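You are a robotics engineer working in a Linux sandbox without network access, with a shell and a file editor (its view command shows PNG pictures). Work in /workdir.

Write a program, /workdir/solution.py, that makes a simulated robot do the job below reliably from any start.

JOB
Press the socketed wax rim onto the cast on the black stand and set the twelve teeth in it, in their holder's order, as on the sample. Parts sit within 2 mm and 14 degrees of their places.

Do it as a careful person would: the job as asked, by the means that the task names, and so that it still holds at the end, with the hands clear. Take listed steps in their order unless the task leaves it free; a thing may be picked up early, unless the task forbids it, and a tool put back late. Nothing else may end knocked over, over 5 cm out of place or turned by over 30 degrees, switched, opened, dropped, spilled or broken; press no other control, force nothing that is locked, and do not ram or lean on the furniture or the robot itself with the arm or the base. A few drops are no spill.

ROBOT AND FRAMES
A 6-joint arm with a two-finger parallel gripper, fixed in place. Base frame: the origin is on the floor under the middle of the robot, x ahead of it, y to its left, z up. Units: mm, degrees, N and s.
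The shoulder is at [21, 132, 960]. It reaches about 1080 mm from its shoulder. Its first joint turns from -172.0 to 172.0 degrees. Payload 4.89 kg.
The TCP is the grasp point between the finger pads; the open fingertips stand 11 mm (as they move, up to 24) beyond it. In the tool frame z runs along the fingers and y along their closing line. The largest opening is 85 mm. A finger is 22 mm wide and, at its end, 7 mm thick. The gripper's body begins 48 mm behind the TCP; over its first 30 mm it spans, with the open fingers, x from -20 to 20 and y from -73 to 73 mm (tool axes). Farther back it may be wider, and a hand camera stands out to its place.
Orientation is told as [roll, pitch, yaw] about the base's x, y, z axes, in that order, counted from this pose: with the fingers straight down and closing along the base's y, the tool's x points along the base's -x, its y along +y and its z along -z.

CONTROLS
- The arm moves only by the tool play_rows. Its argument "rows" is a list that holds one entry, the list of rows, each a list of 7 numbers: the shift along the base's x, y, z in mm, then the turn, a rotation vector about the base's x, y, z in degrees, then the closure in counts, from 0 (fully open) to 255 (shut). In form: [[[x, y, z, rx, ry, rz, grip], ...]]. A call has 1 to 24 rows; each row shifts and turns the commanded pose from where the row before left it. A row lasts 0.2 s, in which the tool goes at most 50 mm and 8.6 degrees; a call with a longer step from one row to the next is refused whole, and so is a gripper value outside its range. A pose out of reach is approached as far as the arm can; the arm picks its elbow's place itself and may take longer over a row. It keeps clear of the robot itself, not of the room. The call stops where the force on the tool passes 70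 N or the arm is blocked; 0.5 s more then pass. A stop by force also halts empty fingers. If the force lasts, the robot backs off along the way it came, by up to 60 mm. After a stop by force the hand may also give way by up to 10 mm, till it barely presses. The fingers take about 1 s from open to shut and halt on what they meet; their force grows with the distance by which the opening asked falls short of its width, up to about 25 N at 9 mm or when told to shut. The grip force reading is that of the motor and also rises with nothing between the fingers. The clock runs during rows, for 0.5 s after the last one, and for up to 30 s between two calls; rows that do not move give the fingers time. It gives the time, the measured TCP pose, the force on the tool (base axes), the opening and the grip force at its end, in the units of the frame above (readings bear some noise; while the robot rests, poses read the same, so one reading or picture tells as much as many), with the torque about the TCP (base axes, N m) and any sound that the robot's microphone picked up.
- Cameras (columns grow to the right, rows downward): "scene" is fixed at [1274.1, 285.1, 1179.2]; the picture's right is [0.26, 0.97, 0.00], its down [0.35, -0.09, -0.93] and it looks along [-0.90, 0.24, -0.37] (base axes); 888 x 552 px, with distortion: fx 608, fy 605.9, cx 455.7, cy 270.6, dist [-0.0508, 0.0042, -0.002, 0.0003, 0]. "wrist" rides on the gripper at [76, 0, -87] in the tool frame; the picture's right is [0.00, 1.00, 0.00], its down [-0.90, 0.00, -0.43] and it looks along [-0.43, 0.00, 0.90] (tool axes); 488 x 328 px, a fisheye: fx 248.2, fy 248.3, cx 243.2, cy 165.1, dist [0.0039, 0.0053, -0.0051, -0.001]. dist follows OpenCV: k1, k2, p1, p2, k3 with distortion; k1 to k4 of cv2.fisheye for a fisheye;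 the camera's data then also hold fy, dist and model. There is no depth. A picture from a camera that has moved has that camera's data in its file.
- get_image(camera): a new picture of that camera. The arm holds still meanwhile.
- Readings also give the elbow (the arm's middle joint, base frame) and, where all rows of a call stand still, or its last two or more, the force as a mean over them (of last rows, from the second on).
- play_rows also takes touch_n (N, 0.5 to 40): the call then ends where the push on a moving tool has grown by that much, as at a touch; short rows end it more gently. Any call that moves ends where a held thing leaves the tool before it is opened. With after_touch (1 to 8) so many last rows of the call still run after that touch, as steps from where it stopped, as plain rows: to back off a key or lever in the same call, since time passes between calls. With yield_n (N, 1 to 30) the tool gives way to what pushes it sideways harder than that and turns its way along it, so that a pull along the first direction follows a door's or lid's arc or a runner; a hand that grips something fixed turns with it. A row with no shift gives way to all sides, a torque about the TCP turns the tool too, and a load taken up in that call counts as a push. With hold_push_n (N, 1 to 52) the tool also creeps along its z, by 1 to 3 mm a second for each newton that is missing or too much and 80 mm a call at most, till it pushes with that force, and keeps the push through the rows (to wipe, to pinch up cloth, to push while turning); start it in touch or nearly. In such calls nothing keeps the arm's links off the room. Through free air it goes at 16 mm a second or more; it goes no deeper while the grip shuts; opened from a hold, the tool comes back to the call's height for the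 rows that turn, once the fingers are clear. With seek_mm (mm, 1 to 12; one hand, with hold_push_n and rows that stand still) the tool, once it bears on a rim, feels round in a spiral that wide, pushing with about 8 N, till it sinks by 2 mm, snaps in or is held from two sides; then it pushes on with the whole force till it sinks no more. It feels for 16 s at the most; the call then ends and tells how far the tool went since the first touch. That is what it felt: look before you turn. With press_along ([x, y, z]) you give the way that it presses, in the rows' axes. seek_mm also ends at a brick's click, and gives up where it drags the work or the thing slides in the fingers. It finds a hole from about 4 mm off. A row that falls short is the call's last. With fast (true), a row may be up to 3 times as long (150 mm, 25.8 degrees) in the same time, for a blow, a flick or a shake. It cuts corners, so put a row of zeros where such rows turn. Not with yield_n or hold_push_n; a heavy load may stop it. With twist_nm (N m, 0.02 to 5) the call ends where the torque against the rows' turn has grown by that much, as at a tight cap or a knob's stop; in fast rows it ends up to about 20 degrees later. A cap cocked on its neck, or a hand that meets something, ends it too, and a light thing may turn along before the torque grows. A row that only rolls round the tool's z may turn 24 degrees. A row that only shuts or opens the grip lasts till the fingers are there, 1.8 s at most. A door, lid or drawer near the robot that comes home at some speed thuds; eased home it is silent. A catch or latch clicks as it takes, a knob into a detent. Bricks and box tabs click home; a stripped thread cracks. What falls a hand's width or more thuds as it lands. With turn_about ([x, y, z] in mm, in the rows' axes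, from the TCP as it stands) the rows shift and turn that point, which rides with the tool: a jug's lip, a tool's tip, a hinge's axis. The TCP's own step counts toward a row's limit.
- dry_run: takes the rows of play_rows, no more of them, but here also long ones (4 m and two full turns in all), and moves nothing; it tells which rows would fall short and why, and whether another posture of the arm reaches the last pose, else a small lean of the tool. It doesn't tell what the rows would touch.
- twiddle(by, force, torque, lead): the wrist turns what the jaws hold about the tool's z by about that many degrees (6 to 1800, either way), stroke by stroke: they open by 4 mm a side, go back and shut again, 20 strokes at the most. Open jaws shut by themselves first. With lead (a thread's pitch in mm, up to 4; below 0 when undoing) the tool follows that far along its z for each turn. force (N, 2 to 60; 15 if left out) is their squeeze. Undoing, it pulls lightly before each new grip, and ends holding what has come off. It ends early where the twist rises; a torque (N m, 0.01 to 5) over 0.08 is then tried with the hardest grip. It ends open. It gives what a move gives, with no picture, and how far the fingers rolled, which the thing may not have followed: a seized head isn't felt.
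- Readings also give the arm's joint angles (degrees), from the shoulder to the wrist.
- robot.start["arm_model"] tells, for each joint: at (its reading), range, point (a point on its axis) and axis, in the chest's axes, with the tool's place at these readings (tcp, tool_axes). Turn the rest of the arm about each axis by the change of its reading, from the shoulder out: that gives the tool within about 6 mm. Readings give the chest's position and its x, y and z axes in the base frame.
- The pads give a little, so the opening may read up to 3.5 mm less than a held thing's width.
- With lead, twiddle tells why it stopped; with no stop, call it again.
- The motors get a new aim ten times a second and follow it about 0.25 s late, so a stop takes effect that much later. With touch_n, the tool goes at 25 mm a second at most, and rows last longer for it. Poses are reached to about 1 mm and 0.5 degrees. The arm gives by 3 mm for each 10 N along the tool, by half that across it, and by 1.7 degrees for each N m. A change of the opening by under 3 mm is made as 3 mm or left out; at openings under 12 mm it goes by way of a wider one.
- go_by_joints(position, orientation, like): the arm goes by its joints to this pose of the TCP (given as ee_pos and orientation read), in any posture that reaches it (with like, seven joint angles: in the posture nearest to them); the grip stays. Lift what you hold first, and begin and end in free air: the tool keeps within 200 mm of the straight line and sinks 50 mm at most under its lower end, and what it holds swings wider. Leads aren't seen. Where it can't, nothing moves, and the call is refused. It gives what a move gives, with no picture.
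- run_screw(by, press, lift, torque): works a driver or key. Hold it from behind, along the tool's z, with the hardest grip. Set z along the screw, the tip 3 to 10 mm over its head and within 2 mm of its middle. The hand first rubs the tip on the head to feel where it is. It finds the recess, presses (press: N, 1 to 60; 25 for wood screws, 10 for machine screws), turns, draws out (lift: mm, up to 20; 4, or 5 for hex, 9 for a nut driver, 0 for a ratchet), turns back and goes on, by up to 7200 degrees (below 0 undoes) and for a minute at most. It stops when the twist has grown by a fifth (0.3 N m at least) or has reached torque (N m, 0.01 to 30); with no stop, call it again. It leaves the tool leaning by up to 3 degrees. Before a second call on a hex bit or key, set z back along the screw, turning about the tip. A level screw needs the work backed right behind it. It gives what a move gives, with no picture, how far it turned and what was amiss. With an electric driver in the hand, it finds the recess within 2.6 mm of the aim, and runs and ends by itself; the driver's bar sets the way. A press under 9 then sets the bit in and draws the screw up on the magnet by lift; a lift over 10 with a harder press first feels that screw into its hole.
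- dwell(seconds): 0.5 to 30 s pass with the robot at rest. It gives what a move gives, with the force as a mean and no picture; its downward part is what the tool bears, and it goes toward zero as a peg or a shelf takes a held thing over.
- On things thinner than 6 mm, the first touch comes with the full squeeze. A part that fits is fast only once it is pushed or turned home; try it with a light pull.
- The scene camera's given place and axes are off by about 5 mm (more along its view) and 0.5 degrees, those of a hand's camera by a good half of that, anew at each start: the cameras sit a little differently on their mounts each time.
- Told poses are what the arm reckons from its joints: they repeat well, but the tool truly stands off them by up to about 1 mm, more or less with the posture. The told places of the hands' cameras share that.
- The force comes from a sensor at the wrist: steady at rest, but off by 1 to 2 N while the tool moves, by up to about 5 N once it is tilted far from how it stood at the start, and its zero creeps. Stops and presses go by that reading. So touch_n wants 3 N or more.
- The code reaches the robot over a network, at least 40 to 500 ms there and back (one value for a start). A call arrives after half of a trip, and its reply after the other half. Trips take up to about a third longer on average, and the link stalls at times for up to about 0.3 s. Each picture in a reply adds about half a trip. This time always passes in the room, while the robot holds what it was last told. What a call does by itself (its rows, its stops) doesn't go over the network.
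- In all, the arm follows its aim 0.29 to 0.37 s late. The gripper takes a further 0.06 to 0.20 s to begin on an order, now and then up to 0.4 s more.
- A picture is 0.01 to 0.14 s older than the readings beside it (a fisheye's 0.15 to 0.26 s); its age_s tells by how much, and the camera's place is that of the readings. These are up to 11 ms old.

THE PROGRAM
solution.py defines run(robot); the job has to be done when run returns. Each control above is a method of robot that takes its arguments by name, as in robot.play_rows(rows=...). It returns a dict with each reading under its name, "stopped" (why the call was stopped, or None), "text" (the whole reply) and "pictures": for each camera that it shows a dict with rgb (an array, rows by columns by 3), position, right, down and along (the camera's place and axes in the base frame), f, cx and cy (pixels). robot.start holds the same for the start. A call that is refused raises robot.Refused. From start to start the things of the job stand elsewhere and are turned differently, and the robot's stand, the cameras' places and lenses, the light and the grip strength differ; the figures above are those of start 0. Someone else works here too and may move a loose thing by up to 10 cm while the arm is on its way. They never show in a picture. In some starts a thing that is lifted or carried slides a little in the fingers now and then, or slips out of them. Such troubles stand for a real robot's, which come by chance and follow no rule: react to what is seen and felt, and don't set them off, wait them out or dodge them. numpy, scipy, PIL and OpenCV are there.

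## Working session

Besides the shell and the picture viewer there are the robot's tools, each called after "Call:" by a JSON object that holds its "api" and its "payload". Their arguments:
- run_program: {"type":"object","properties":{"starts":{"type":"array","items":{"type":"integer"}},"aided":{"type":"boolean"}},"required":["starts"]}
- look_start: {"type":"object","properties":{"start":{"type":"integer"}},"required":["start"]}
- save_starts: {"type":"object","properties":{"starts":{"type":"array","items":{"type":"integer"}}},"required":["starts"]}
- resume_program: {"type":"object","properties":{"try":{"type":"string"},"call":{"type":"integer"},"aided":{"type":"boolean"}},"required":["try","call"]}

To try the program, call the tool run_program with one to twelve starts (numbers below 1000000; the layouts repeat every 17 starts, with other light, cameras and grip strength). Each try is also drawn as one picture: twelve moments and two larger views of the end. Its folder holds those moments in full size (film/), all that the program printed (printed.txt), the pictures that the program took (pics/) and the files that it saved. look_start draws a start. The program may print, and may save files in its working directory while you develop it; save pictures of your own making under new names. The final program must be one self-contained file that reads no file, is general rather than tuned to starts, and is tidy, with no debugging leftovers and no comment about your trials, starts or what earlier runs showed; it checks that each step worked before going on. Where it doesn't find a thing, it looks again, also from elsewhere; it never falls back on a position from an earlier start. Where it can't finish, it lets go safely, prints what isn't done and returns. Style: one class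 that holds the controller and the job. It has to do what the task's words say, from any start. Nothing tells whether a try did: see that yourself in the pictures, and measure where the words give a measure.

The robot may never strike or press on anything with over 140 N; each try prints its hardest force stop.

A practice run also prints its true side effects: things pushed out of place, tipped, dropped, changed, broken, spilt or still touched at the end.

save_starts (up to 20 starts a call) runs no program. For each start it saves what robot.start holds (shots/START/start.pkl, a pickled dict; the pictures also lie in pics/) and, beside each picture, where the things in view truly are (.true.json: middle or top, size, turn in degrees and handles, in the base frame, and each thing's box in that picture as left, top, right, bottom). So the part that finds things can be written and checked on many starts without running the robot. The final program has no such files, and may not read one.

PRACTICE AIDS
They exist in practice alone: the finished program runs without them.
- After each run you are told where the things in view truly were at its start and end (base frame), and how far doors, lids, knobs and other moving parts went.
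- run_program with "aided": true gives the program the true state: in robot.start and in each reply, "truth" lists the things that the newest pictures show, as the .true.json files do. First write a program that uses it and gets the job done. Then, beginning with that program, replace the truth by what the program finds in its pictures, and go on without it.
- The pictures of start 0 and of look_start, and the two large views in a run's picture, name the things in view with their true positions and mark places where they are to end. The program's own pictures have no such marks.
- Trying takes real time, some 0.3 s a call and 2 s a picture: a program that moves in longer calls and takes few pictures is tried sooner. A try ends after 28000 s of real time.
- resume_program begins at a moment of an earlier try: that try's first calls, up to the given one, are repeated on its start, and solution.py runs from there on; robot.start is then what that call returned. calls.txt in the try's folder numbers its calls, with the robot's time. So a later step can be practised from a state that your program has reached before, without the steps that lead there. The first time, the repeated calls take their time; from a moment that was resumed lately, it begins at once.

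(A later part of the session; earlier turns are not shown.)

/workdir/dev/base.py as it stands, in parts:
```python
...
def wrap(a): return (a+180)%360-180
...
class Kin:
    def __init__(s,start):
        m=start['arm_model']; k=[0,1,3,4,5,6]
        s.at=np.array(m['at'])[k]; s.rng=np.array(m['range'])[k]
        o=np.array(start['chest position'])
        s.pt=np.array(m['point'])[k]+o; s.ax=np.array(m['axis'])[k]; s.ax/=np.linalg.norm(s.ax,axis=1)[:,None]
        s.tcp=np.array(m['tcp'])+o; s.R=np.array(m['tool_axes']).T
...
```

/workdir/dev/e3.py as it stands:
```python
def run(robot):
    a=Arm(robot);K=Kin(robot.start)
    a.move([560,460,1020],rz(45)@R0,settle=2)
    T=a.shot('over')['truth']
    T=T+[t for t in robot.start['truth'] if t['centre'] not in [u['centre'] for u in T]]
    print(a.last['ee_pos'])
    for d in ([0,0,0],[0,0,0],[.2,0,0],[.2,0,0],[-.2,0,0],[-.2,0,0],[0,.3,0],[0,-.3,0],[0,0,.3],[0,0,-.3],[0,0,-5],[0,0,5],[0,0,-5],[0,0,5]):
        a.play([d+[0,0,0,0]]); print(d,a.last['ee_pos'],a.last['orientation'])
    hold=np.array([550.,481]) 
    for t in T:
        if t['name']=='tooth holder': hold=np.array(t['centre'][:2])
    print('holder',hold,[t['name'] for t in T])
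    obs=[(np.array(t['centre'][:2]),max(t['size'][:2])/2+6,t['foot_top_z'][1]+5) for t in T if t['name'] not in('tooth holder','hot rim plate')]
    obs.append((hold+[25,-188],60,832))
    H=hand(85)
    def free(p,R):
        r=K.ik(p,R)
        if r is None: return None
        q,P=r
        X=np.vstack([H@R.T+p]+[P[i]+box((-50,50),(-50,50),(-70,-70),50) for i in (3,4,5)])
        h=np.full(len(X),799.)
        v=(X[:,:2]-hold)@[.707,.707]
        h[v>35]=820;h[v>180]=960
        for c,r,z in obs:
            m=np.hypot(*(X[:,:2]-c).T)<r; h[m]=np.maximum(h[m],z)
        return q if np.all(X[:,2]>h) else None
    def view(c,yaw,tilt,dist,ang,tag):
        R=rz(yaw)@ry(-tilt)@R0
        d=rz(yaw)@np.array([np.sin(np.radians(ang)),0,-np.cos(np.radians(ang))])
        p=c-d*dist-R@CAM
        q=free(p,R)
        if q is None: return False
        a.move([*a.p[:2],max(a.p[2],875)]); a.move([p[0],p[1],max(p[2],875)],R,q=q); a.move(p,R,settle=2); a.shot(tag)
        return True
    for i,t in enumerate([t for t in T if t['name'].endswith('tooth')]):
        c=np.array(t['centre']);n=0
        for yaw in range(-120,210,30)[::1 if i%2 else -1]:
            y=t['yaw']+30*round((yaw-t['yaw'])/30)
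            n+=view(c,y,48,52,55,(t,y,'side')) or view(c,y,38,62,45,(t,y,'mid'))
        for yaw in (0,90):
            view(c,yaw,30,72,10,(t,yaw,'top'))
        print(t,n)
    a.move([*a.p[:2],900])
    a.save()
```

Call:
{"api": "run_program", "payload": {"starts": [12,9], "aided": true}}

```text
start 12: the program crashed; ended at 20 s after 16 calls; force stops 0; side effects: none; picture: runs/005_start12/film.png
truly, at the start (base frame, mm): cast stand middle [480.0, 408.0, 809.0], turned -42.0 degrees; large cheek tooth middle [340.0, 460.0, 787.0], turned 122.0 degrees; small cheek tooth middle [412.0, 375.0, 787.0], turned -155.0 degrees; small cheek tooth middle [360.0, 534.0, 787.0], turned 157.0 degrees; pointed tooth middle [388.0, 655.0, 788.0], turned 153.0 degrees; narrow front tooth middle [530.0, 373.0, 783.0], turned -118.0 degrees; wide front tooth middle [319.0, 488.0, 788.0], turned -21.0 degrees; wide front tooth middle [377.0, 606.0, 788.0], turned -105.0 degrees; narrow front tooth middle [343.0, 586.0, 787.0], turned -175.0 degrees; pointed tooth middle [459.0, 652.0, 788.0], turned 57.0 degrees; small cheek tooth middle [479.0, 311.0, 787.0], turned -94.0 degrees; small cheek tooth middle [566.0, 428.0, 787.0], turned 118.0 degrees; large cheek tooth middle [453.0, 517.0, 787.0], turned 75.0 degrees; socketed wax rim middle [395.0, 484.0, 788.0], turned -47.0 degrees
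truly, at the end (base frame, mm): cast stand middle [480.0, 408.0, 809.0], turned -42.0 degrees; large cheek tooth middle [340.0, 460.0, 787.0], turned 122.0 degrees; small cheek tooth middle [412.0, 375.0, 787.0], turned -155.0 degrees; small cheek tooth middle [360.0, 534.0, 787.0], turned 157.0 degrees; pointed tooth middle [388.0, 655.0, 788.0], turned 153.0 degrees; narrow front tooth middle [530.0, 373.0, 783.0], turned -118.0 degrees; wide front tooth middle [319.0, 488.0, 788.0], turned -21.0 degrees; wide front tooth middle [377.0, 606.0, 788.0], turned -105.0 degrees; narrow front tooth middle [343.0, 586.0, 787.0], turned -175.0 degrees; pointed tooth middle [459.0, 652.0, 788.0], turned 57.0 degrees; small cheek tooth middle [479.0, 311.0, 787.0], turned -94.0 degrees; small cheek tooth middle [566.0, 428.0, 787.0], turned 118.0 degrees; large cheek tooth middle [453.0, 517.0, 787.0], turned 75.0 degrees; socketed wax rim middle [395.0, 484.0, 788.0], turned -47.0 degrees; tooth holder middle [580.0, 481.0, 786.0], turned -45.0 degrees; sponge middle [640.0, 569.0, 796.0]
[560.2, 459.8, 1020.6]
[0, 0, 0] [559.9, 459.9, 1020.8] [0.0, 0.1, 45.0]
[0, 0, 0] [559.9, 459.9, 1020.8] [0.0, 0.1, 45.0]
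[0.2, 0, 0] [559.9, 459.9, 1020.8] [0.0, 0.1, 45.0]
[0.2, 0, 0] [559.9, 459.9, 1020.8] [0.0, 0.1, 45.0]
[-0.2, 0, 0] [559.9, 459.9, 1020.8] [0.0, 0.1, 45.0]
[-0.2, 0, 0] [559.9, 459.9, 1020.8] [0.0, 0.1, 45.0]
[0, 0.3, 0] [559.9, 459.9, 1020.8] [0.0, 0.1, 45.0]
[0, -0.3, 0] [559.9, 459.9, 1020.8] [0.0, 0.1, 45.0]
[0, 0, 0.3] [559.9, 459.9, 1020.8] [0.0, 0.1, 45.0]
[0, 0, -0.3] [559.9, 459.9, 1020.8] [0.0, 0.1, 45.0]
[0, 0, -5] [559.8, 459.8, 1015.4] [0.0, 0.1, 45.0]
[0, 0, 5] [559.8, 459.9, 1020.9] [0.0, 0.1, 45.0]
[0, 0, -5] [559.8, 459.8, 1015.5] [0.0, 0.1, 45.0]
[0, 0, 5] [559.9, 459.9, 1020.7] [0.0, 0.1, 45.0]
holder [580. 481.] ['cast stand', 'large cheek tooth', 'small cheek tooth', 'small cheek tooth', 'pointed tooth', 'narrow front tooth', 'wide front tooth', 'wide front tooth', 'narrow front tooth', 'pointed tooth', 'small cheek tooth', 'small cheek tooth', 'large cheek tooth', 'socketed wax rim', 'tooth holder', 'sponge']
Traceback (most recent call last):
  File "solution.py", line 100, in run
    obs=[(np.array(t['centre'][:2]),max(t['size'][:2])/2+6,t['foot_top_z'][1]+5) for t in T if t['name'] not in('tooth holder','hot rim plate')]
                                        ~^^^^^^^^
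KeyError: 'size'

start 9: the program ran to its end; ended at 23 s after 21 calls; force stops 0; side effects: none; picture: runs/005_start9/film.png
truly, at the start (base frame, mm): cast stand middle [668.0, 333.0, 809.0], turned -139.0 degrees; large cheek tooth middle [636.0, 488.0, 787.0], turned 1.0 degrees; small cheek tooth middle [516.0, 462.0, 787.0], turned 53.0 degrees; small cheek tooth middle [775.0, 274.0, 787.0], turned -54.0 degrees; pointed tooth middle [652.0, 546.0, 788.0], turned 128.0 degrees; narrow front tooth middle [739.0, 299.0, 783.0], turned -18.0 degrees; wide front tooth middle [603.0, 416.0, 788.0], turned -5.0 degrees; wide front tooth middle [645.0, 418.0, 788.0], turned -60.0 degrees; narrow front tooth middle [873.0, 246.0, 787.0], turned -36.0 degrees; pointed tooth middle [919.0, 259.0, 788.0], turned -73.0 degrees; small cheek tooth middle [659.0, 215.0, 787.0], turned -83.0 degrees; small cheek tooth middle [867.0, 316.0, 787.0], turned 5.0 degrees; large cheek tooth middle [725.0, 250.0, 787.0], turned 45.0 degrees; socketed wax rim middle [571.0, 477.0, 788.0], turned -44.0 degrees
truly, at the end (base frame, mm): cast stand middle [668.0, 333.0, 809.0], turned -139.0 degrees; large cheek tooth middle [636.0, 488.0, 787.0], turned 1.0 degrees; small cheek tooth middle [516.0, 462.0, 787.0], turned 53.0 degrees; small cheek tooth middle [775.0, 274.0, 787.0], turned -54.0 degrees; pointed tooth middle [652.0, 546.0, 788.0], turned 128.0 degrees; narrow front tooth middle [739.0, 299.0, 783.0], turned -18.0 degrees; wide front tooth middle [603.0, 416.0, 788.0], turned -5.0 degrees; wide front tooth middle [645.0, 418.0, 788.0], turned -60.0 degrees; narrow front tooth middle [873.0, 246.0, 787.0], turned -36.0 degrees;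 pointed tooth middle [919.0, 259.0, 788.0], turned -73.0 degrees; small cheek tooth middle [659.0, 215.0, 787.0], turned -83.0 degrees; small cheek tooth middle [867.0, 316.0, 787.0], turned 5.0 degrees; large cheek tooth middle [725.0, 250.0, 787.0], turned 45.0 degrees; socketed wax rim middle [571.0, 477.0, 788.0], turned -44.0 degrees; sample denture middle [781.0, 187.0, 803.0], turned -49.0 degrees; tooth holder middle [757.0, 375.0, 786.0], turned -45.0 degrees
, 0.3, 0] [560.4, 460.0, 1019.9] [-0.1, 0.0, 44.8]
[0, -0.3, 0] [560.4, 460.0, 1019.9] [-0.1, 0.0, 44.8]
[0, 0, 0.3] [560.4, 460.0, 1019.9] [-0.1, 0.0, 44.8]
[0, 0, -0.3] [560.4, 460.0, 1019.9] [-0.1, 0.0, 44.8]
[0, 0, -5] [560.4, 459.9, 1015.1] [-0.1, 0.0, 44.8]
[0, 0, 5] [560.6, 460.2, 1020.0] [-0.1, 0.0, 44.8]
[0, 0, -5] [560.3, 460.0, 1015.0] [-0.1, 0.0, 44.8]
[0, 0, 5] [560.8, 460.3, 1020.2] [-0.1, 0.0, 44.8]
holder [550. 481.] ['cast stand', 'large cheek tooth', 'small cheek tooth', 'small cheek tooth', 'pointed tooth', 'narrow front tooth', 'wide front tooth', 'wide front tooth', 'narrow front tooth', 'pointed tooth', 'small cheek tooth', 'small cheek tooth', 'large cheek tooth', 'socketed wax rim', 'tall snuffing thimble', 'hot rim plate']
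{'name': 'large cheek tooth', 'centre': [636.0, 488.0, 787.0], 'size': [10.0, 11.0, 13.0], 'yaw': 1.0, 'tilt': 0, 'foot_top_z': [780.0, 793.0]} 0
{'name': 'small cheek tooth', 'centre': [516.0, 462.0, 787.0], 'size': [7.0, 9.0, 14.0], 'yaw': 53.0, 'tilt': 0, 'foot_top_z': [780.0, 794.0]} 0
{'name': 'small cheek tooth', 'centre': [775.0, 274.0, 787.0], 'size': [7.0, 9.0, 14.0], 'yaw': -54.0, 'tilt': 0, 'foot_top_z': [780.0, 794.0]} 0
{'name': 'pointed tooth', 'centre': [652.0, 546.0, 788.0], 'size': [8.0, 8.0, 16.0], 'yaw': 128.0, 'tilt': 0, 'foot_top_z': [780.0, 796.0]} 0
{'name': 'narrow front tooth', 'centre': [739.0, 299.0, 783.0], 'size': [7.0, 6.0, 14.0], 'yaw': -18.0, 'tilt': 91, 'foot_top_z': [779.0, 788.0]} 0
{'name': 'wide front tooth', 'centre': [603.0, 416.0, 788.0], 'size': [9.0, 6.0, 16.0], 'yaw': -5.0, 'tilt': 0, 'foot_top_z': [780.0, 796.0]} 0
{'name': 'wide front tooth', 'centre': [645.0, 418.0, 788.0], 'size': [9.0, 6.0, 16.0], 'yaw': -60.0, 'tilt': 0, 'foot_top_z': [780.0, 796.0]} 0
{'name': 'narrow front tooth', 'centre': [873.0, 246.0, 787.0], 'size': [7.0, 6.0, 14.0], 'yaw': -36.0, 'tilt': 0, 'foot_top_z': [780.0, 794.0]} 0
{'name': 'pointed tooth', 'centre': [919.0, 259.0, 788.0], 'size': [8.0, 8.0, 16.0], 'yaw': -73.0, 'tilt': 0, 'foot_top_z': [780.0, 796.0]} 0
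{'name': 'small cheek tooth', 'centre': [659.0, 215.0, 787.0], 'size': [7.0, 9.0, 14.0], 'yaw': -83.0, 'tilt': 0, 'foot_top_z': [780.0, 794.0]} 0
{'name': 'small cheek tooth', 'centre': [867.0, 316.0, 787.0], 'size': [7.0, 9.0, 14.0], 'yaw': 5.0, 'tilt': 0, 'foot_top_z': [780.0, 794.0]} 0
{'name': 'large cheek tooth', 'centre': [725.0, 250.0, 787.0], 'size': [10.0, 11.0, 13.0], 'yaw': 45.0, 'tilt': 0, 'foot_top_z': [780.0, 793.0]} 0
```

```bash
cd /workdir; python3 - <<'EOF'
s=open('/workdir/dev/e3.py').read()
s=s.replace("hold=np.array([550.,481]) ","hold=np.array([757.,375])")
s=s.replace("if t['name'] not in('tooth holder','hot rim plate')]","if 'size' in t and t['name'] not in('tooth holder','hot rim plate')]")
s=s.replace("([0,0,0],[0,0,0],[.2,0,0],[.2,0,0],[-.2,0,0],[-.2,0,0],[0,.3,0],[0,-.3,0],[0,0,.3],[0,0,-.3],[0,0,-5],[0,0,5],[0,0,-5],[0,0,5])","[[0,0,0]]+[[.2,0,0]]*8+[[-.2,0,0]]*8+[[0,.5,0]]*4+[[0,-.5,0]]*4+[[0,0,-1]]*4+[[0,0,1]]*4")
open('/workdir/dev/e3.py','w').write(s)
EOF
cat dev/base.py dev/e3.py > solution.py
```

```text
(no output)
```

Call:
{"api": "run_program", "payload": {"starts": [12,9], "aided": true}}

```text
start 12: the program ran to its end; ended at 91 s after 64 calls; force stops 0; side effects: none; picture: runs/006_start12/film.png
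truly, at the start (base frame, mm): cast stand middle [480.0, 408.0, 809.0], turned -42.0 degrees; large cheek tooth middle [340.0, 460.0, 787.0], turned 122.0 degrees; small cheek tooth middle [412.0, 375.0, 787.0], turned -155.0 degrees; small cheek tooth middle [360.0, 534.0, 787.0], turned 157.0 degrees; pointed tooth middle [388.0, 655.0, 788.0], turned 153.0 degrees; narrow front tooth middle [530.0, 373.0, 783.0], turned -118.0 degrees; wide front tooth middle [319.0, 488.0, 788.0], turned -21.0 degrees; wide front tooth middle [377.0, 606.0, 788.0], turned -105.0 degrees; narrow front tooth middle [343.0, 586.0, 787.0], turned -175.0 degrees; pointed tooth middle [459.0, 652.0, 788.0], turned 57.0 degrees; small cheek tooth middle [479.0, 311.0, 787.0], turned -94.0 degrees; small cheek tooth middle [566.0, 428.0, 787.0], turned 118.0 degrees; large cheek tooth middle [453.0, 517.0, 787.0], turned 75.0 degrees; socketed wax rim middle [395.0, 484.0, 788.0], turned -47.0 degrees
truly, at the end (base frame, mm): cast stand middle [480.0, 408.0, 809.0], turned -42.0 degrees; large cheek tooth middle [340.0, 460.0, 787.0], turned 122.0 degrees; small cheek tooth middle [412.0, 375.0, 787.0], turned -155.0 degrees; small cheek tooth middle [360.0, 534.0, 787.0], turned 157.0 degrees; pointed tooth middle [388.0, 655.0, 788.0], turned 153.0 degrees; narrow front tooth middle [530.0, 373.0, 783.0], turned -118.0 degrees; wide front tooth middle [319.0, 488.0, 788.0], turned -21.0 degrees; wide front tooth middle [377.0, 606.0, 788.0], turned -105.0 degrees; narrow front tooth middle [343.0, 586.0, 787.0], turned -175.0 degrees; pointed tooth middle [459.0, 652.0, 788.0], turned 57.0 degrees; small cheek tooth middle [479.0, 311.0, 787.0], turned -94.0 degrees; small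 cheek tooth middle [566.0, 428.0, 787.0], turned 118.0 degrees; large cheek tooth middle [453.0, 517.0, 787.0], turned 75.0 degrees; socketed wax rim middle [395.0, 484.0, 788.0], turned -47.0 degrees; hot rim plate middle [498.0, 733.0, 789.0], turned -42.0 degrees; tall snuffing thimble middle [523.0, 651.0, 797.0], turned -45.0 degrees
6] [0.0, 0.1, 44.9]
[0, 0, -1] [559.6, 459.6, 1019.5] [0.0, 0.1, 44.9]
[0, 0, -1] [559.4, 459.7, 1018.4] [0.0, 0.1, 44.9]
[0, 0, -1] [559.5, 459.4, 1017.3] [0.0, 0.1, 44.9]
[0, 0, -1] [559.7, 459.6, 1016.4] [0.0, 0.1, 44.9]
[0, 0, 1] [559.6, 459.5, 1017.3] [0.0, 0.1, 44.9]
[0, 0, 1] [559.6, 459.6, 1018.4] [0.0, 0.1, 44.9]
[0, 0, 1] [559.7, 459.6, 1019.4] [0.0, 0.1, 44.9]
[0, 0, 1] [559.7, 459.6, 1020.4] [0.0, 0.1, 44.9]
holder [580. 481.] ['cast stand', 'large cheek tooth', 'small cheek tooth', 'small cheek tooth', 'pointed tooth', 'narrow front tooth', 'wide front tooth', 'wide front tooth', 'narrow front tooth', 'pointed tooth', 'small cheek tooth', 'small cheek tooth', 'large cheek tooth', 'socketed wax rim', 'tooth holder', 'sponge']
{'name': 'large cheek tooth', 'centre': [340.0, 460.0, 787.0], 'size': [10.0, 11.0, 13.0], 'yaw': 122.0, 'tilt': 0, 'foot_top_z': [780.0, 793.0]} 0
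{'name': 'small cheek tooth', 'centre': [412.0, 375.0, 787.0], 'size': [7.0, 9.0, 14.0], 'yaw': -155.0, 'tilt': 0, 'foot_top_z': [780.0, 794.0]} 0
{'name': 'small cheek tooth', 'centre': [360.0, 534.0, 787.0], 'size': [7.0, 9.0, 14.0], 'yaw': 157.0, 'tilt': 0, 'foot_top_z': [780.0, 794.0]} 0
{'name': 'pointed tooth', 'centre': [388.0, 655.0, 788.0], 'size': [8.0, 8.0, 16.0], 'yaw': 153.0, 'tilt': 0, 'foot_top_z': [780.0, 796.0]} 0
{'name': 'narrow front tooth', 'centre': [530.0, 373.0, 783.0], 'size': [7.0, 6.0, 14.0], 'yaw': -118.0, 'tilt': 101, 'foot_top_z': [778.0, 788.0]} 0
{'name': 'wide front tooth', 'centre': [319.0, 488.0, 788.0], 'size': [9.0, 6.0, 16.0], 'yaw': -21.0, 'tilt': 0, 'foot_top_z': [780.0, 796.0]} 0
{'name': 'wide front tooth', 'centre': [377.0, 606.0, 788.0], 'size': [9.0, 6.0, 16.0], 'yaw': -105.0, 'tilt': 0, 'foot_top_z': [780.0, 796.0]} 0
{'name': 'narrow front tooth', 'centre': [343.0, 586.0, 787.0], 'size': [7.0, 6.0, 14.0], 'yaw': -175.0, 'tilt': 0, 'foot_top_z': [780.0, 794.0]} 0
{'name': 'pointed tooth', 'centre': [459.0, 652.0, 788.0], 'size': [8.0, 8.0, 16.0], 'yaw': 57.0, 'tilt': 0, 'foot_top_z': [780.0, 796.0]} 0
{'name': 'small cheek tooth', 'centre': [479.0, 311.0, 787.0], 'size': [7.0, 9.0, 14.0], 'yaw': -94.0, 'tilt': 0, 'foot_top_z': [780.0, 794.0]} 0
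{'name': 'small cheek tooth', 'centre': [566.0, 428.0, 787.0], 'size': [7.0, 9.0, 14.0], 'yaw': 118.0, 'tilt': 0, 'foot_top_z': [780.0, 794.0]} 0
{'name': 'large cheek tooth', 'centre': [453.0, 517.0, 787.0], 'size': [10.0, 11.0, 13.0], 'yaw': 75.0, 'tilt': 0, 'foot_top_z': [780.0, 793.0]} 0

start 9: the program ran to its end; ended at 51 s after 48 calls; force stops 0; side effects: none; picture: runs/006_start9/film.png
truly, at the start (base frame, mm): cast stand middle [668.0, 333.0, 809.0], turned -139.0 degrees; large cheek tooth middle [636.0, 488.0, 787.0], turned 1.0 degrees; small cheek tooth middle [516.0, 462.0, 787.0], turned 53.0 degrees; small cheek tooth middle [775.0, 274.0, 787.0], turned -54.0 degrees; pointed tooth middle [652.0, 546.0, 788.0], turned 128.0 degrees; narrow front tooth middle [739.0, 299.0, 783.0], turned -18.0 degrees; wide front tooth middle [603.0, 416.0, 788.0], turned -5.0 degrees; wide front tooth middle [645.0, 418.0, 788.0], turned -60.0 degrees; narrow front tooth middle [873.0, 246.0, 787.0], turned -36.0 degrees; pointed tooth middle [919.0, 259.0, 788.0], turned -73.0 degrees; small cheek tooth middle [659.0, 215.0, 787.0], turned -83.0 degrees; small cheek tooth middle [867.0, 316.0, 787.0], turned 5.0 degrees; large cheek tooth middle [725.0, 250.0, 787.0], turned 45.0 degrees; socketed wax rim middle [571.0, 477.0, 788.0], turned -44.0 degrees
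truly, at the end (base frame, mm): cast stand middle [668.0, 333.0, 809.0], turned -139.0 degrees; large cheek tooth middle [636.0, 488.0, 787.0], turned 1.0 degrees; small cheek tooth middle [516.0, 462.0, 787.0], turned 53.0 degrees; small cheek tooth middle [775.0, 274.0, 787.0], turned -54.0 degrees; pointed tooth middle [652.0, 546.0, 788.0], turned 128.0 degrees; narrow front tooth middle [739.0, 299.0, 783.0], turned -18.0 degrees; wide front tooth middle [603.0, 416.0, 788.0], turned -5.0 degrees; wide front tooth middle [645.0, 418.0, 788.0], turned -60.0 degrees; narrow front tooth middle [873.0, 246.0, 787.0], turned -36.0 degrees; pointed tooth middle [919.0, 259.0, 788.0], turned -73.0 degrees; small cheek tooth middle [659.0, 215.0, 787.0], turned -83.0 degrees; small cheek tooth middle [867.0, 316.0, 787.0], turned 5.0 degrees; large cheek tooth middle [725.0, 250.0, 787.0], turned 45.0 degrees; socketed wax rim middle [571.0, 477.0, 788.0], turned -44.0 degrees; tall snuffing thimble middle [700.0, 544.0, 797.0], turned -45.0 degrees; hot rim plate middle [674.0, 627.0, 789.0], turned -42.0 degrees
45.0]
[0, 0, -1] [559.8, 459.8, 1019.0] [-0.1, 0.0, 45.0]
[0, 0, -1] [560.5, 460.8, 1018.2] [-0.1, 0.0, 45.0]
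[0, 0, -1] [560.4, 460.8, 1017.1] [-0.1, 0.0, 45.0]
[0, 0, -1] [560.3, 460.8, 1015.8] [-0.1, 0.0, 45.0]
[0, 0, 1] [560.4, 460.9, 1017.0] [-0.1, 0.0, 45.0]
[0, 0, 1] [560.4, 460.8, 1018.0] [-0.1, 0.0, 45.0]
[0, 0, 1] [560.2, 460.9, 1019.1] [-0.1, 0.0, 45.0]
[0, 0, 1] [560.3, 460.7, 1019.8] [-0.1, 0.0, 45.0]
holder [757. 375.] ['cast stand', 'large cheek tooth', 'small cheek tooth', 'small cheek tooth', 'pointed tooth', 'narrow front tooth', 'wide front tooth', 'wide front tooth', 'narrow front tooth', 'pointed tooth', 'small cheek tooth', 'small cheek tooth', 'large cheek tooth', 'socketed wax rim', 'tall snuffing thimble', 'hot rim plate']
{'name': 'large cheek tooth', 'centre': [636.0, 488.0, 787.0], 'size': [10.0, 11.0, 13.0], 'yaw': 1.0, 'tilt': 0, 'foot_top_z': [780.0, 793.0]} 0
{'name': 'small cheek tooth', 'centre': [516.0, 462.0, 787.0], 'size': [7.0, 9.0, 14.0], 'yaw': 53.0, 'tilt': 0, 'foot_top_z': [780.0, 794.0]} 0
{'name': 'small cheek tooth', 'centre': [775.0, 274.0, 787.0], 'size': [7.0, 9.0, 14.0], 'yaw': -54.0, 'tilt': 0, 'foot_top_z': [780.0, 794.0]} 0
{'name': 'pointed tooth', 'centre': [652.0, 546.0, 788.0], 'size': [8.0, 8.0, 16.0], 'yaw': 128.0, 'tilt': 0, 'foot_top_z': [780.0, 796.0]} 0
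{'name': 'narrow front tooth', 'centre': [739.0, 299.0, 783.0], 'size': [7.0, 6.0, 14.0], 'yaw': -18.0, 'tilt': 91, 'foot_top_z': [779.0, 788.0]} 0
{'name': 'wide front tooth', 'centre': [603.0, 416.0, 788.0], 'size': [9.0, 6.0, 16.0], 'yaw': -5.0, 'tilt': 0, 'foot_top_z': [780.0, 796.0]} 0
{'name': 'wide front tooth', 'centre': [645.0, 418.0, 788.0], 'size': [9.0, 6.0, 16.0], 'yaw': -60.0, 'tilt': 0, 'foot_top_z': [780.0, 796.0]} 0
{'name': 'narrow front tooth', 'centre': [873.0, 246.0, 787.0], 'size': [7.0, 6.0, 14.0], 'yaw': -36.0, 'tilt': 0, 'foot_top_z': [780.0, 794.0]} 0
{'name': 'pointed tooth', 'centre': [919.0, 259.0, 788.0], 'size': [8.0, 8.0, 16.0], 'yaw': -73.0, 'tilt': 0, 'foot_top_z': [780.0, 796.0]} 0
{'name': 'small cheek tooth', 'centre': [659.0, 215.0, 787.0], 'size': [7.0, 9.0, 14.0], 'yaw': -83.0, 'tilt': 0, 'foot_top_z': [780.0, 794.0]} 0
{'name': 'small cheek tooth', 'centre': [867.0, 316.0, 787.0], 'size': [7.0, 9.0, 14.0], 'yaw': 5.0, 'tilt': 0, 'foot_top_z': [780.0, 794.0]} 0
{'name': 'large cheek tooth', 'centre': [725.0, 250.0, 787.0], 'size': [10.0, 11.0, 13.0], 'yaw': 45.0, 'tilt': 0, 'foot_top_z': [780.0, 793.0]} 0
```

```bash
cd /workdir; head -28 runs/006_start12/printed.txt; head -28 runs/006_start9/printed.txt; python3 - <<'EOF'
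s=open('/workdir/dev/e3.py').read()
s=s.replace("h=np.full(len(X),799.)","h=np.full(len(X),788.)")
s=s.replace("h[v>35]=820","h[v>-30]=798;h[v>35]=820")
s=s.replace("view(c,y,48,52,55,(t,y,'side')) or view(c,y,38,62,45,(t,y,'mid'))","view(c,y,48,50,55,(t,y,'side')) or view(c,y,42,60,45,(t,y,'mid'))")
s=s.replace("[[0,0,0]]+[[.2,0,0]]*8+[[-.2,0,0]]*8+[[0,.5,0]]*4+[[0,-.5,0]]*4+[[0,0,-1]]*4+[[0,0,1]]*4","[]")
s=s.replace("view(c,yaw,30,72,10,(t,yaw,'top'))","view(c,yaw,30,66,25,(t,yaw,'top'))")
open('/workdir/dev/e3.py','w').write(s)
EOF
cat dev/base.py dev/e3.py > solution.py; cat > dev/fake.py <<'EOF'
import pickle,json,sys,runpy,numpy as np
s=int(sys.argv[1])
class F:
    start=pickle.load(open(f'/workdir/shots/{s}/start.pkl','rb'))
    start['truth']=json.load(open(f'/workdir/shots/{s}/pics/000_scene.true.json'))['things']
    def play_rows(s,**k): return s.start
    def get_image(s,**k): return s.start
runpy.run_path('/workdir/solution.py')['run'](F())
EOF
cd /tmp; python3 /workdir/dev/fake.py 12 | cut -c1-30,130-;python3 /workdir/dev/fake.py 9 | cut -c1-30,130-
```

```text
[559.9, 459.5, 1020.6]
[0, 0, 0] [559.8, 459.6, 1020.7] [0.0, 0.1, 44.9]
[0.2, 0, 0] [559.8, 459.6, 1020.7] [0.0, 0.1, 44.9]
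[0.2, 0, 0] [559.9, 460.6, 1020.5] [0.0, 0.1, 44.9]
[0.2, 0, 0] [560.8, 460.5, 1020.5] [0.0, 0.1, 44.9]
[0.2, 0, 0] [560.8, 460.5, 1020.4] [0.0, 0.1, 44.9]
[0.2, 0, 0] [560.8, 460.5, 1020.4] [0.0, 0.1, 44.9]
[0.2, 0, 0] [560.8, 460.5, 1020.4] [0.0, 0.1, 44.9]
[0.2, 0, 0] [560.8, 460.5, 1020.4] [0.0, 0.1, 44.9]
[0.2, 0, 0] [560.8, 460.5, 1020.4] [0.0, 0.1, 44.9]
[-0.2, 0, 0] [560.8, 460.5, 1020.4] [0.0, 0.1, 44.9]
[-0.2, 0, 0] [560.8, 460.5, 1020.4] [0.0, 0.1, 44.9]
[-0.2, 0, 0] [560.8, 460.5, 1020.4] [0.0, 0.1, 44.9]
[-0.2, 0, 0] [560.8, 460.5, 1020.4] [0.0, 0.1, 44.9]
[-0.2, 0, 0] [560.8, 460.5, 1020.4] [0.0, 0.1, 44.9]
[-0.2, 0, 0] [560.8, 460.5, 1020.4] [0.0, 0.1, 44.9]
[-0.2, 0, 0] [559.7, 459.4, 1020.5] [0.0, 0.1, 44.9]
[-0.2, 0, 0] [559.7, 459.4, 1020.6] [0.0, 0.1, 44.9]
[0, 0.5, 0] [560.0, 460.3, 1020.5] [0.0, 0.1, 44.9]
[0, 0.5, 0] [560.0, 460.3, 1020.5] [0.0, 0.1, 44.9]
[0, 0.5, 0] [560.4, 461.4, 1020.6] [0.0, 0.1, 44.9]
[0, 0.5, 0] [560.4, 461.4, 1020.5] [0.0, 0.1, 44.9]
[0, -0.5, 0] [560.4, 461.4, 1020.5] [0.0, 0.1, 44.9]
[0, -0.5, 0] [559.8, 460.3, 1020.5] [0.0, 0.1, 44.9]
[0, -0.5, 0] [559.9, 460.4, 1020.6] [0.0, 0.1, 44.9]
[0, -0.5, 0] [559.5, 459.6, 1020.6] [0.0, 0.1, 44.9]
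[0, 0, -1] [559.6, 459.6, 1019.5] [0.0, 0.1, 44.9]
[0, 0, -1] [559.4, 459.7, 1018.4] [0.0, 0.1, 44.9]
[560.4, 460.4, 1020.0]
[0, 0, 0] [560.3, 460.5, 1020.1] [-0.1, 0.0, 45.0]
[0.2, 0, 0] [560.3, 460.5, 1020.1] [-0.1, 0.0, 45.0]
[0.2, 0, 0] [560.3, 460.5, 1020.1] [-0.1, 0.0, 45.0]
[0.2, 0, 0] [561.5, 460.0, 1020.3] [-0.1, 0.0, 45.0]
[0.2, 0, 0] [561.5, 460.0, 1020.2] [-0.1, 0.0, 45.0]
[0.2, 0, 0] [561.5, 460.0, 1020.2] [-0.1, 0.0, 45.0]
[0.2, 0, 0] [561.5, 460.0, 1020.2] [-0.1, 0.0, 45.0]
[0.2, 0, 0] [561.5, 460.0, 1020.2] [-0.1, 0.0, 45.0]
[0.2, 0, 0] [561.5, 460.0, 1020.2] [-0.1, 0.0, 45.0]
[-0.2, 0, 0] [561.5, 460.0, 1020.2] [-0.1, 0.0, 45.0]
[-0.2, 0, 0] [561.5, 460.0, 1020.2] [-0.1, 0.0, 45.0]
[-0.2, 0, 0] [561.5, 460.0, 1020.2] [-0.1, 0.0, 45.0]
[-0.2, 0, 0] [561.5, 460.0, 1020.2] [-0.1, 0.0, 45.0]
[-0.2, 0, 0] [561.5, 460.0, 1020.2] [-0.1, 0.0, 45.0]
[-0.2, 0, 0] [561.5, 460.0, 1020.2] [-0.1, 0.0, 45.0]
[-0.2, 0, 0] [560.3, 460.5, 1020.2] [-0.1, 0.0, 45.0]
[-0.2, 0, 0] [560.3, 460.5, 1020.2] [-0.1, 0.0, 45.0]
[0, 0.5, 0] [560.3, 460.5, 1020.2] [-0.1, 0.0, 45.0]
[0, 0.5, 0] [560.6, 461.3, 1020.1] [-0.1, 0.0, 45.0]
[0, 0.5, 0] [560.6, 461.3, 1020.0] [-0.1, 0.0, 45.0]
[0, 0.5, 0] [560.3, 462.8, 1020.3] [-0.1, 0.0, 45.0]
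[0, -0.5, 0] [559.6, 461.7, 1020.3] [-0.1, 0.0, 45.0]
[0, -0.5, 0] [560.6, 461.3, 1020.4] [-0.1, 0.0, 45.0]
[0, -0.5, 0] [560.2, 460.6, 1020.0] [-0.1, 0.0, 45.0]
[0, -0.5, 0] [560.2, 460.8, 1019.9] [-0.1, 0.0, 45.0]
[0, 0, -1] [559.8, 459.8, 1019.0] [-0.1, 0.0, 45.0]
[0, 0, -1] [560.5, 460.8, 1018.2] [-0.1, 0.0, 45.0]
[159.0, 485.9, 1121.3]
holder [757. 375.] ['cast stanooth', 'wide front tooth', 'wide front tooth', 'narrow front tooth', 'pointed tooth', 'small cheek tooth', 'small cheek tooth', 'large cheek tooth', 'socketed wax rim']
{'name': 'large cheek tooth',  [780.0, 793.0], 'box': [466, 344, 476, 356]} 7
{'name': 'small cheek tooth', [780.0, 794.0], 'box': [419, 390, 427, 402]} 1
{'name': 'small cheek tooth', 780.0, 794.0], 'box': [527, 343, 534, 353]} 9
{'name': 'pointed tooth', 'cen0, 796.0], 'box': [620, 336, 626, 347]} 8
{'name': 'narrow front tooth',': [778.0, 788.0], 'box': [451, 464, 459, 474]} 0
{'name': 'wide front tooth', '80.0, 796.0], 'box': [483, 331, 488, 343]} 11
{'name': 'wide front tooth', '780.0, 796.0], 'box': [583, 338, 590, 350]} 11
{'name': 'narrow front tooth', [780.0, 794.0], 'box': [558, 328, 563, 339]} 7
{'name': 'pointed tooth', 'cen, 796.0], 'box': [650, 366, 657, 378]} 2
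{'name': 'small cheek tooth', 780.0, 794.0], 'box': [378, 439, 385, 452]} 1
{'name': 'small cheek tooth', 780.0, 794.0], 'box': [517, 471, 526, 485]} 0
{'name': 'large cheek tooth', [780.0, 793.0], 'box': [546, 386, 556, 399]} 0
[256.3, 536.4, 1138.5]
holder [757. 375.] ['cast stanooth', 'wide front tooth', 'wide front tooth', 'narrow front tooth', 'pointed tooth', 'small cheek tooth', 'small cheek tooth', 'large cheek tooth', 'socketed wax rim']
{'name': 'large cheek tooth', 780.0, 793.0], 'box': [559, 320, 567, 331]} 1
{'name': 'small cheek tooth', 80.0, 794.0], 'box': [507, 295, 512, 304]} 9
{'name': 'small cheek tooth', 780.0, 794.0], 'box': [463, 400, 471, 412]} 0
{'name': 'pointed tooth', 'cen0, 796.0], 'box': [600, 318, 605, 328]} 0
{'name': 'narrow front tooth', [779.0, 788.0], 'box': [468, 387, 480, 392]} 0
{'name': 'wide front tooth', '0.0, 796.0], 'box': [506, 319, 511, 330]} 3
{'name': 'wide front tooth', '80.0, 796.0], 'box': [521, 330, 527, 342]} 0
{'name': 'narrow front tooth',[780.0, 794.0], 'box': [478, 456, 485, 470]} 0
{'name': 'pointed tooth', 'cen0, 796.0], 'box': [511, 480, 520, 496]} 0
{'name': 'small cheek tooth', 780.0, 794.0], 'box': [384, 364, 390, 375]} 0
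{'name': 'small cheek tooth', 0.0, 794.0], 'box': [537, 436, 545, 450]} 0
{'name': 'large cheek tooth', [780.0, 793.0], 'box': [426, 382, 436, 395]} 0
```

```bash
cd /workdir; python3 - <<'EOF'
s=open('/workdir/dev/e3.py').read()
s=s.replace("or view(c,y,42,60,45,(t,y,'mid'))","or view(c,y,42,60,45,(t,y,'mid')) or view(c,y,25,82,50,(t,y,'far'))")
s=s.replace("hold=np.array([757.,375])","hold=np.array([615.,516])")
open('/workdir/dev/e3.py','w').write(s)
EOF
cat dev/base.py dev/e3.py > solution.py
```

```text
(no output)
```

Call:
{"api": "run_program", "payload": {"starts": [12,1], "aided": true}}

```text
start 12: the program ran to its end; ended at 308 s after 195 calls; force stops 0; side effects: none; picture: runs/007_start12/film.png
truly, at the start (base frame, mm): cast stand middle [480.0, 408.0, 809.0], turned -42.0 degrees; large cheek tooth middle [340.0, 460.0, 787.0], turned 122.0 degrees; small cheek tooth middle [412.0, 375.0, 787.0], turned -155.0 degrees; small cheek tooth middle [360.0, 534.0, 787.0], turned 157.0 degrees; pointed tooth middle [388.0, 655.0, 788.0], turned 153.0 degrees; narrow front tooth middle [530.0, 373.0, 783.0], turned -118.0 degrees; wide front tooth middle [319.0, 488.0, 788.0], turned -21.0 degrees; wide front tooth middle [377.0, 606.0, 788.0], turned -105.0 degrees; narrow front tooth middle [343.0, 586.0, 787.0], turned -175.0 degrees; pointed tooth middle [459.0, 652.0, 788.0], turned 57.0 degrees; small cheek tooth middle [479.0, 311.0, 787.0], turned -94.0 degrees; small cheek tooth middle [566.0, 428.0, 787.0], turned 118.0 degrees; large cheek tooth middle [453.0, 517.0, 787.0], turned 75.0 degrees; socketed wax rim middle [395.0, 484.0, 788.0], turned -47.0 degrees
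truly, at the end (base frame, mm): cast stand middle [480.0, 408.0, 809.0], turned -42.0 degrees; large cheek tooth middle [340.0, 460.0, 787.0], turned 122.0 degrees; small cheek tooth middle [412.0, 375.0, 787.0], turned -155.0 degrees; small cheek tooth middle [360.0, 534.0, 787.0], turned 157.0 degrees; pointed tooth middle [388.0, 655.0, 788.0], turned 153.0 degrees; narrow front tooth middle [530.0, 373.0, 783.0], turned -118.0 degrees; wide front tooth middle [319.0, 488.0, 788.0], turned -21.0 degrees; wide front tooth middle [377.0, 606.0, 788.0], turned -105.0 degrees; narrow front tooth middle [343.0, 586.0, 787.0], turned -175.0 degrees; pointed tooth middle [459.0, 652.0, 788.0], turned 57.0 degrees; small cheek tooth middle [479.0, 311.0, 787.0], turned -94.0 degrees; small cheek tooth middle [566.0, 428.0, 787.0], turned 118.0 degrees; large cheek tooth middle [453.0, 517.0, 787.0], turned 75.0 degrees; socketed wax rim middle [395.0, 484.0, 788.0], turned -47.0 degrees; tall snuffing thimble middle [523.0, 651.0, 797.0], turned -45.0 degrees; hot rim plate middle [498.0, 733.0, 789.0], turned -42.0 degrees
[559.9, 459.5, 1020.6]
holder [580. 481.] ['cast stand', 'large cheek tooth', 'small cheek tooth', 'small cheek tooth', 'pointed tooth', 'narrow front tooth', 'wide front tooth', 'wide front tooth', 'narrow front tooth', 'pointed tooth', 'small cheek tooth', 'small cheek tooth', 'large cheek tooth', 'socketed wax rim', 'tooth holder', 'sponge']
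{'name': 'large cheek tooth', 'centre': [340.0, 460.0, 787.0], 'size': [10.0, 11.0, 13.0], 'yaw': 122.0, 'tilt': 0, 'foot_top_z': [780.0, 793.0]} 7
{'name': 'small cheek tooth', 'centre': [412.0, 375.0, 787.0], 'size': [7.0, 9.0, 14.0], 'yaw': -155.0, 'tilt': 0, 'foot_top_z': [780.0, 794.0]} 1
{'name': 'small cheek tooth', 'centre': [360.0, 534.0, 787.0], 'size': [7.0, 9.0, 14.0], 'yaw': 157.0, 'tilt': 0, 'foot_top_z': [780.0, 794.0]} 9
{'name': 'pointed tooth', 'centre': [388.0, 655.0, 788.0], 'size': [8.0, 8.0, 16.0], 'yaw': 153.0, 'tilt': 0, 'foot_top_z': [780.0, 796.0]} 2
{'name': 'narrow front tooth', 'centre': [530.0, 373.0, 783.0], 'size': [7.0, 6.0, 14.0], 'yaw': -118.0, 'tilt': 101, 'foot_top_z': [778.0, 788.0]} 0
{'name': 'wide front tooth', 'centre': [319.0, 488.0, 788.0], 'size': [9.0, 6.0, 16.0], 'yaw': -21.0, 'tilt': 0, 'foot_top_z': [780.0, 796.0]} 11
{'name': 'wide front tooth', 'centre': [377.0, 606.0, 788.0], 'size': [9.0, 6.0, 16.0], 'yaw': -105.0, 'tilt': 0, 'foot_top_z': [780.0, 796.0]} 7
{'name': 'narrow front tooth', 'centre': [343.0, 586.0, 787.0], 'size': [7.0, 6.0, 14.0], 'yaw': -175.0, 'tilt': 0, 'foot_top_z': [780.0, 794.0]} 7
{'name': 'pointed tooth', 'centre': [459.0, 652.0, 788.0], 'size': [8.0, 8.0, 16.0], 'yaw': 57.0, 'tilt': 0, 'foot_top_z': [780.0, 796.0]} 0
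{'name': 'small cheek tooth', 'centre': [479.0, 311.0, 787.0], 'size': [7.0, 9.0, 14.0], 'yaw': -94.0, 'tilt': 0, 'foot_top_z': [780.0, 794.0]} 0
{'name': 'small cheek tooth', 'centre': [566.0, 428.0, 787.0], 'size': [7.0, 9.0, 14.0], 'yaw': 118.0, 'tilt': 0, 'foot_top_z': [780.0, 794.0]} 0
{'name': 'large cheek tooth', 'centre': [453.0, 517.0, 787.0], 'size': [10.0, 11.0, 13.0], 'yaw': 75.0, 'tilt': 0, 'foot_top_z': [780.0, 793.0]} 0

start 1: the program ran to its end; ended at 170 s after 127 calls; force stops 0; side effects: none; picture: runs/007_start1/film.png
truly, at the start (base frame, mm): cast stand middle [536.0, 386.0, 809.0], turned 53.0 degrees; large cheek tooth middle [556.0, 544.0, 795.0], turned 2.0 degrees; small cheek tooth middle [539.0, 485.0, 787.0], turned -60.0 degrees; small cheek tooth middle [377.0, 514.0, 787.0], turned 16.0 degrees; pointed tooth middle [403.0, 548.0, 788.0], turned -131.0 degrees; wide front tooth middle [708.0, 367.0, 783.0], turned -104.0 degrees; wide front tooth middle [440.0, 640.0, 788.0], turned -118.0 degrees; pointed tooth middle [439.0, 429.0, 788.0], turned 147.0 degrees; small cheek tooth middle [533.0, 520.0, 787.0], turned 137.0 degrees; small cheek tooth middle [563.0, 463.0, 787.0], turned 119.0 degrees; large cheek tooth middle [752.0, 408.0, 787.0], turned 26.0 degrees; socketed wax rim middle [466.0, 507.0, 788.0], turned 128.0 degrees; tall snuffing thimble middle [559.0, 686.0, 797.0], turned -45.0 degrees; hot rim plate middle [533.0, 768.0, 789.0], turned -42.0 degrees; tooth holder middle [615.0, 516.0, 786.0], turned -45.0 degrees
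truly, at the end (base frame, mm): cast stand middle [536.0, 386.0, 809.0], turned 53.0 degrees; large cheek tooth middle [556.0, 544.0, 795.0], turned 2.0 degrees; small cheek tooth middle [539.0, 485.0, 787.0], turned -60.0 degrees; pointed tooth middle [403.0, 548.0, 788.0], turned -131.0 degrees; wide front tooth middle [708.0, 367.0, 783.0], turned -104.0 degrees; wide front tooth middle [440.0, 640.0, 788.0], turned -118.0 degrees; pointed tooth middle [439.0, 429.0, 788.0], turned 147.0 degrees; small cheek tooth middle [533.0, 520.0, 787.0], turned 137.0 degrees; small cheek tooth middle [563.0, 463.0, 787.0], turned 119.0 degrees; large cheek tooth middle [752.0, 408.0, 787.0], turned 26.0 degrees; socketed wax rim middle [466.0, 507.0, 788.0], turned 128.0 degrees; tooth holder middle [615.0, 516.0, 786.0], turned -45.0 degrees; sponge middle [675.0, 605.0, 796.0]; tall snuffing thimble middle [559.0, 686.0, 797.0], turned -45.0 degrees; hot rim plate middle [533.0, 768.0, 789.0], turned -42.0 degrees; sample denture middle [640.0, 329.0, 803.0], turned -49.0 degrees
[560.2, 459.5, 1020.0]
holder [615. 516.] ['cast stand', 'large cheek tooth', 'small cheek tooth', 'small cheek tooth', 'pointed tooth', 'narrow front tooth', 'wide front tooth', 'wide front tooth', 'pointed tooth', 'small cheek tooth', 'small cheek tooth', 'large cheek tooth', 'socketed wax rim', 'tooth holder', 'sample denture', 'sponge', 'tall snuffing thimble', 'hot rim plate']
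{'name': 'large cheek tooth', 'centre': [556.0, 544.0, 795.0], 'size': [10.0, 11.0, 13.0], 'yaw': 2.0, 'tilt': 0, 'foot_top_z': [788.0, 801.0]} 4
{'name': 'small cheek tooth', 'centre': [539.0, 485.0, 787.0], 'size': [7.0, 9.0, 14.0], 'yaw': -60.0, 'tilt': 0, 'foot_top_z': [780.0, 794.0]} 1
{'name': 'small cheek tooth', 'centre': [377.0, 514.0, 787.0], 'size': [7.0, 9.0, 14.0], 'yaw': 16.0, 'tilt': 0, 'foot_top_z': [780.0, 794.0]} 6
{'name': 'pointed tooth', 'centre': [403.0, 548.0, 788.0], 'size': [8.0, 8.0, 16.0], 'yaw': -131.0, 'tilt': 0, 'foot_top_z': [780.0, 796.0]} 10
{'name': 'narrow front tooth', 'centre': [500.0, 438.0, 783.0], 'size': [7.0, 6.0, 14.0], 'yaw': 75.0, 'tilt': 101, 'foot_top_z': [778.0, 788.0]} 0
{'name': 'wide front tooth', 'centre': [708.0, 367.0, 783.0], 'size': [9.0, 6.0, 16.0], 'yaw': -104.0, 'tilt': 96, 'foot_top_z': [779.0, 788.0]} 0
{'name': 'wide front tooth', 'centre': [440.0, 640.0, 788.0], 'size': [9.0, 6.0, 16.0], 'yaw': -118.0, 'tilt': 0, 'foot_top_z': [780.0, 796.0]} 4
{'name': 'pointed tooth', 'centre': [439.0, 429.0, 788.0], 'size': [8.0, 8.0, 16.0], 'yaw': 147.0, 'tilt': 0, 'foot_top_z': [780.0, 796.0]} 3
{'name': 'small cheek tooth', 'centre': [533.0, 520.0, 787.0], 'size': [7.0, 9.0, 14.0], 'yaw': 137.0, 'tilt': 0, 'foot_top_z': [780.0, 794.0]} 1
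{'name': 'small cheek tooth', 'centre': [563.0, 463.0, 787.0], 'size': [7.0, 9.0, 14.0], 'yaw': 119.0, 'tilt': 0, 'foot_top_z': [780.0, 794.0]} 0
{'name': 'large cheek tooth', 'centre': [752.0, 408.0, 787.0], 'size': [10.0, 11.0, 13.0], 'yaw': 26.0, 'tilt': 0, 'foot_top_z': [780.0, 793.0]} 0
```

```bash
cd /workdir; cat > dev/vis.py <<'EOF'
import cv2,numpy as np,pickle
from base import *
F=np.array([248.2,248.3]);C=np.array([243.2,165.1]);D=np.array([0.0039,0.0053,-0.0051,-0.001])
def pix(q):
    r=np.hypot(q[...,0],q[...,1])+1e-9; t=np.arctan2(r,q[...,2]); t2=t*t
    return q[...,:2]*(t*(1+t2*(D[0]+t2*(D[1]+t2*(D[2]+t2*D[3]))))/r)[...,None]*F+C
def ray(u):
    m=(u-C)/F; r=np.linalg.norm(m,axis=-1)+1e-9; t=r.copy()
    for _ in range(4):
        t2=t*t; t=r/(1+t2*(D[0]+t2*(D[1]+t2*(D[2]+t2*D[3]))))
    return np.concatenate([m*(np.sin(t)/r)[...,None],np.cos(t)[...,None]],-1)
def cam(pic): return np.array(pic['position']),np.array([pic['right'],pic['down'],pic['along']]).T
def proj(pic,P):
    p,R=cam(pic); return pix((P-p)@R)
def crop(pic,c,half=11,S=10):
    p,R=cam(pic); d=c-p; d/=np.linalg.norm(d); r=np.cross(d,[0,0,1.]); r/=np.linalg.norm(r); dn=np.cross(d,r)
    g=np.arange(-half,half,1/S); u,v=np.meshgrid(g,g)
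    m=proj(pic,c+u[...,None]*r+v[...,None]*dn).astype(np.float32)
    return cv2.remap(pic['rgb'][:,:,::-1].copy(),m,None,cv2.INTER_CUBIC)
def sheet(rows,name,w=None):
    if w: rows=[rows[i:i+w] for i in range(0,len(rows),w)]
    n=max(map(len,rows)); z=np.zeros_like(rows[0][0])
    cv2.imwrite('/workdir/v/'+name+'.png',np.vstack([np.hstack(list(r)+[z]*(n-len(r))) for r in rows]))
def txt(im,t,y=12): cv2.putText(im,str(t),(2,y),0,.42,(0,255,255)); return im
EOF
cd dev; cat > g2.py <<'EOF'
from vis import *
ims={}
for s in (12,1):
    for d in pickle.load(open(f'../runs/007_start{s}/log.pkl','rb'))[1:]:
        t,y,k=d['tag']; a=wrap(y-t['yaw'])
        ims.setdefault(t['name'],[]).append(((s,t['centre'][0],k=='top',a),txt(crop(d['pic'],np.array(t['centre'])),f"{s} {t['centre'][0]:.0f} {a:.0f} {k}")))
def g(*n): return [i[1] for k in n for i in sorted(ims[k+' tooth'],key=lambda x:x[0])]
sheet(g('large cheek','small cheek'),'a',9)
sheet(g('pointed','narrow front','wide front'),'b',9)
EOF
python3 g2.py
```

```text
(no output)
```

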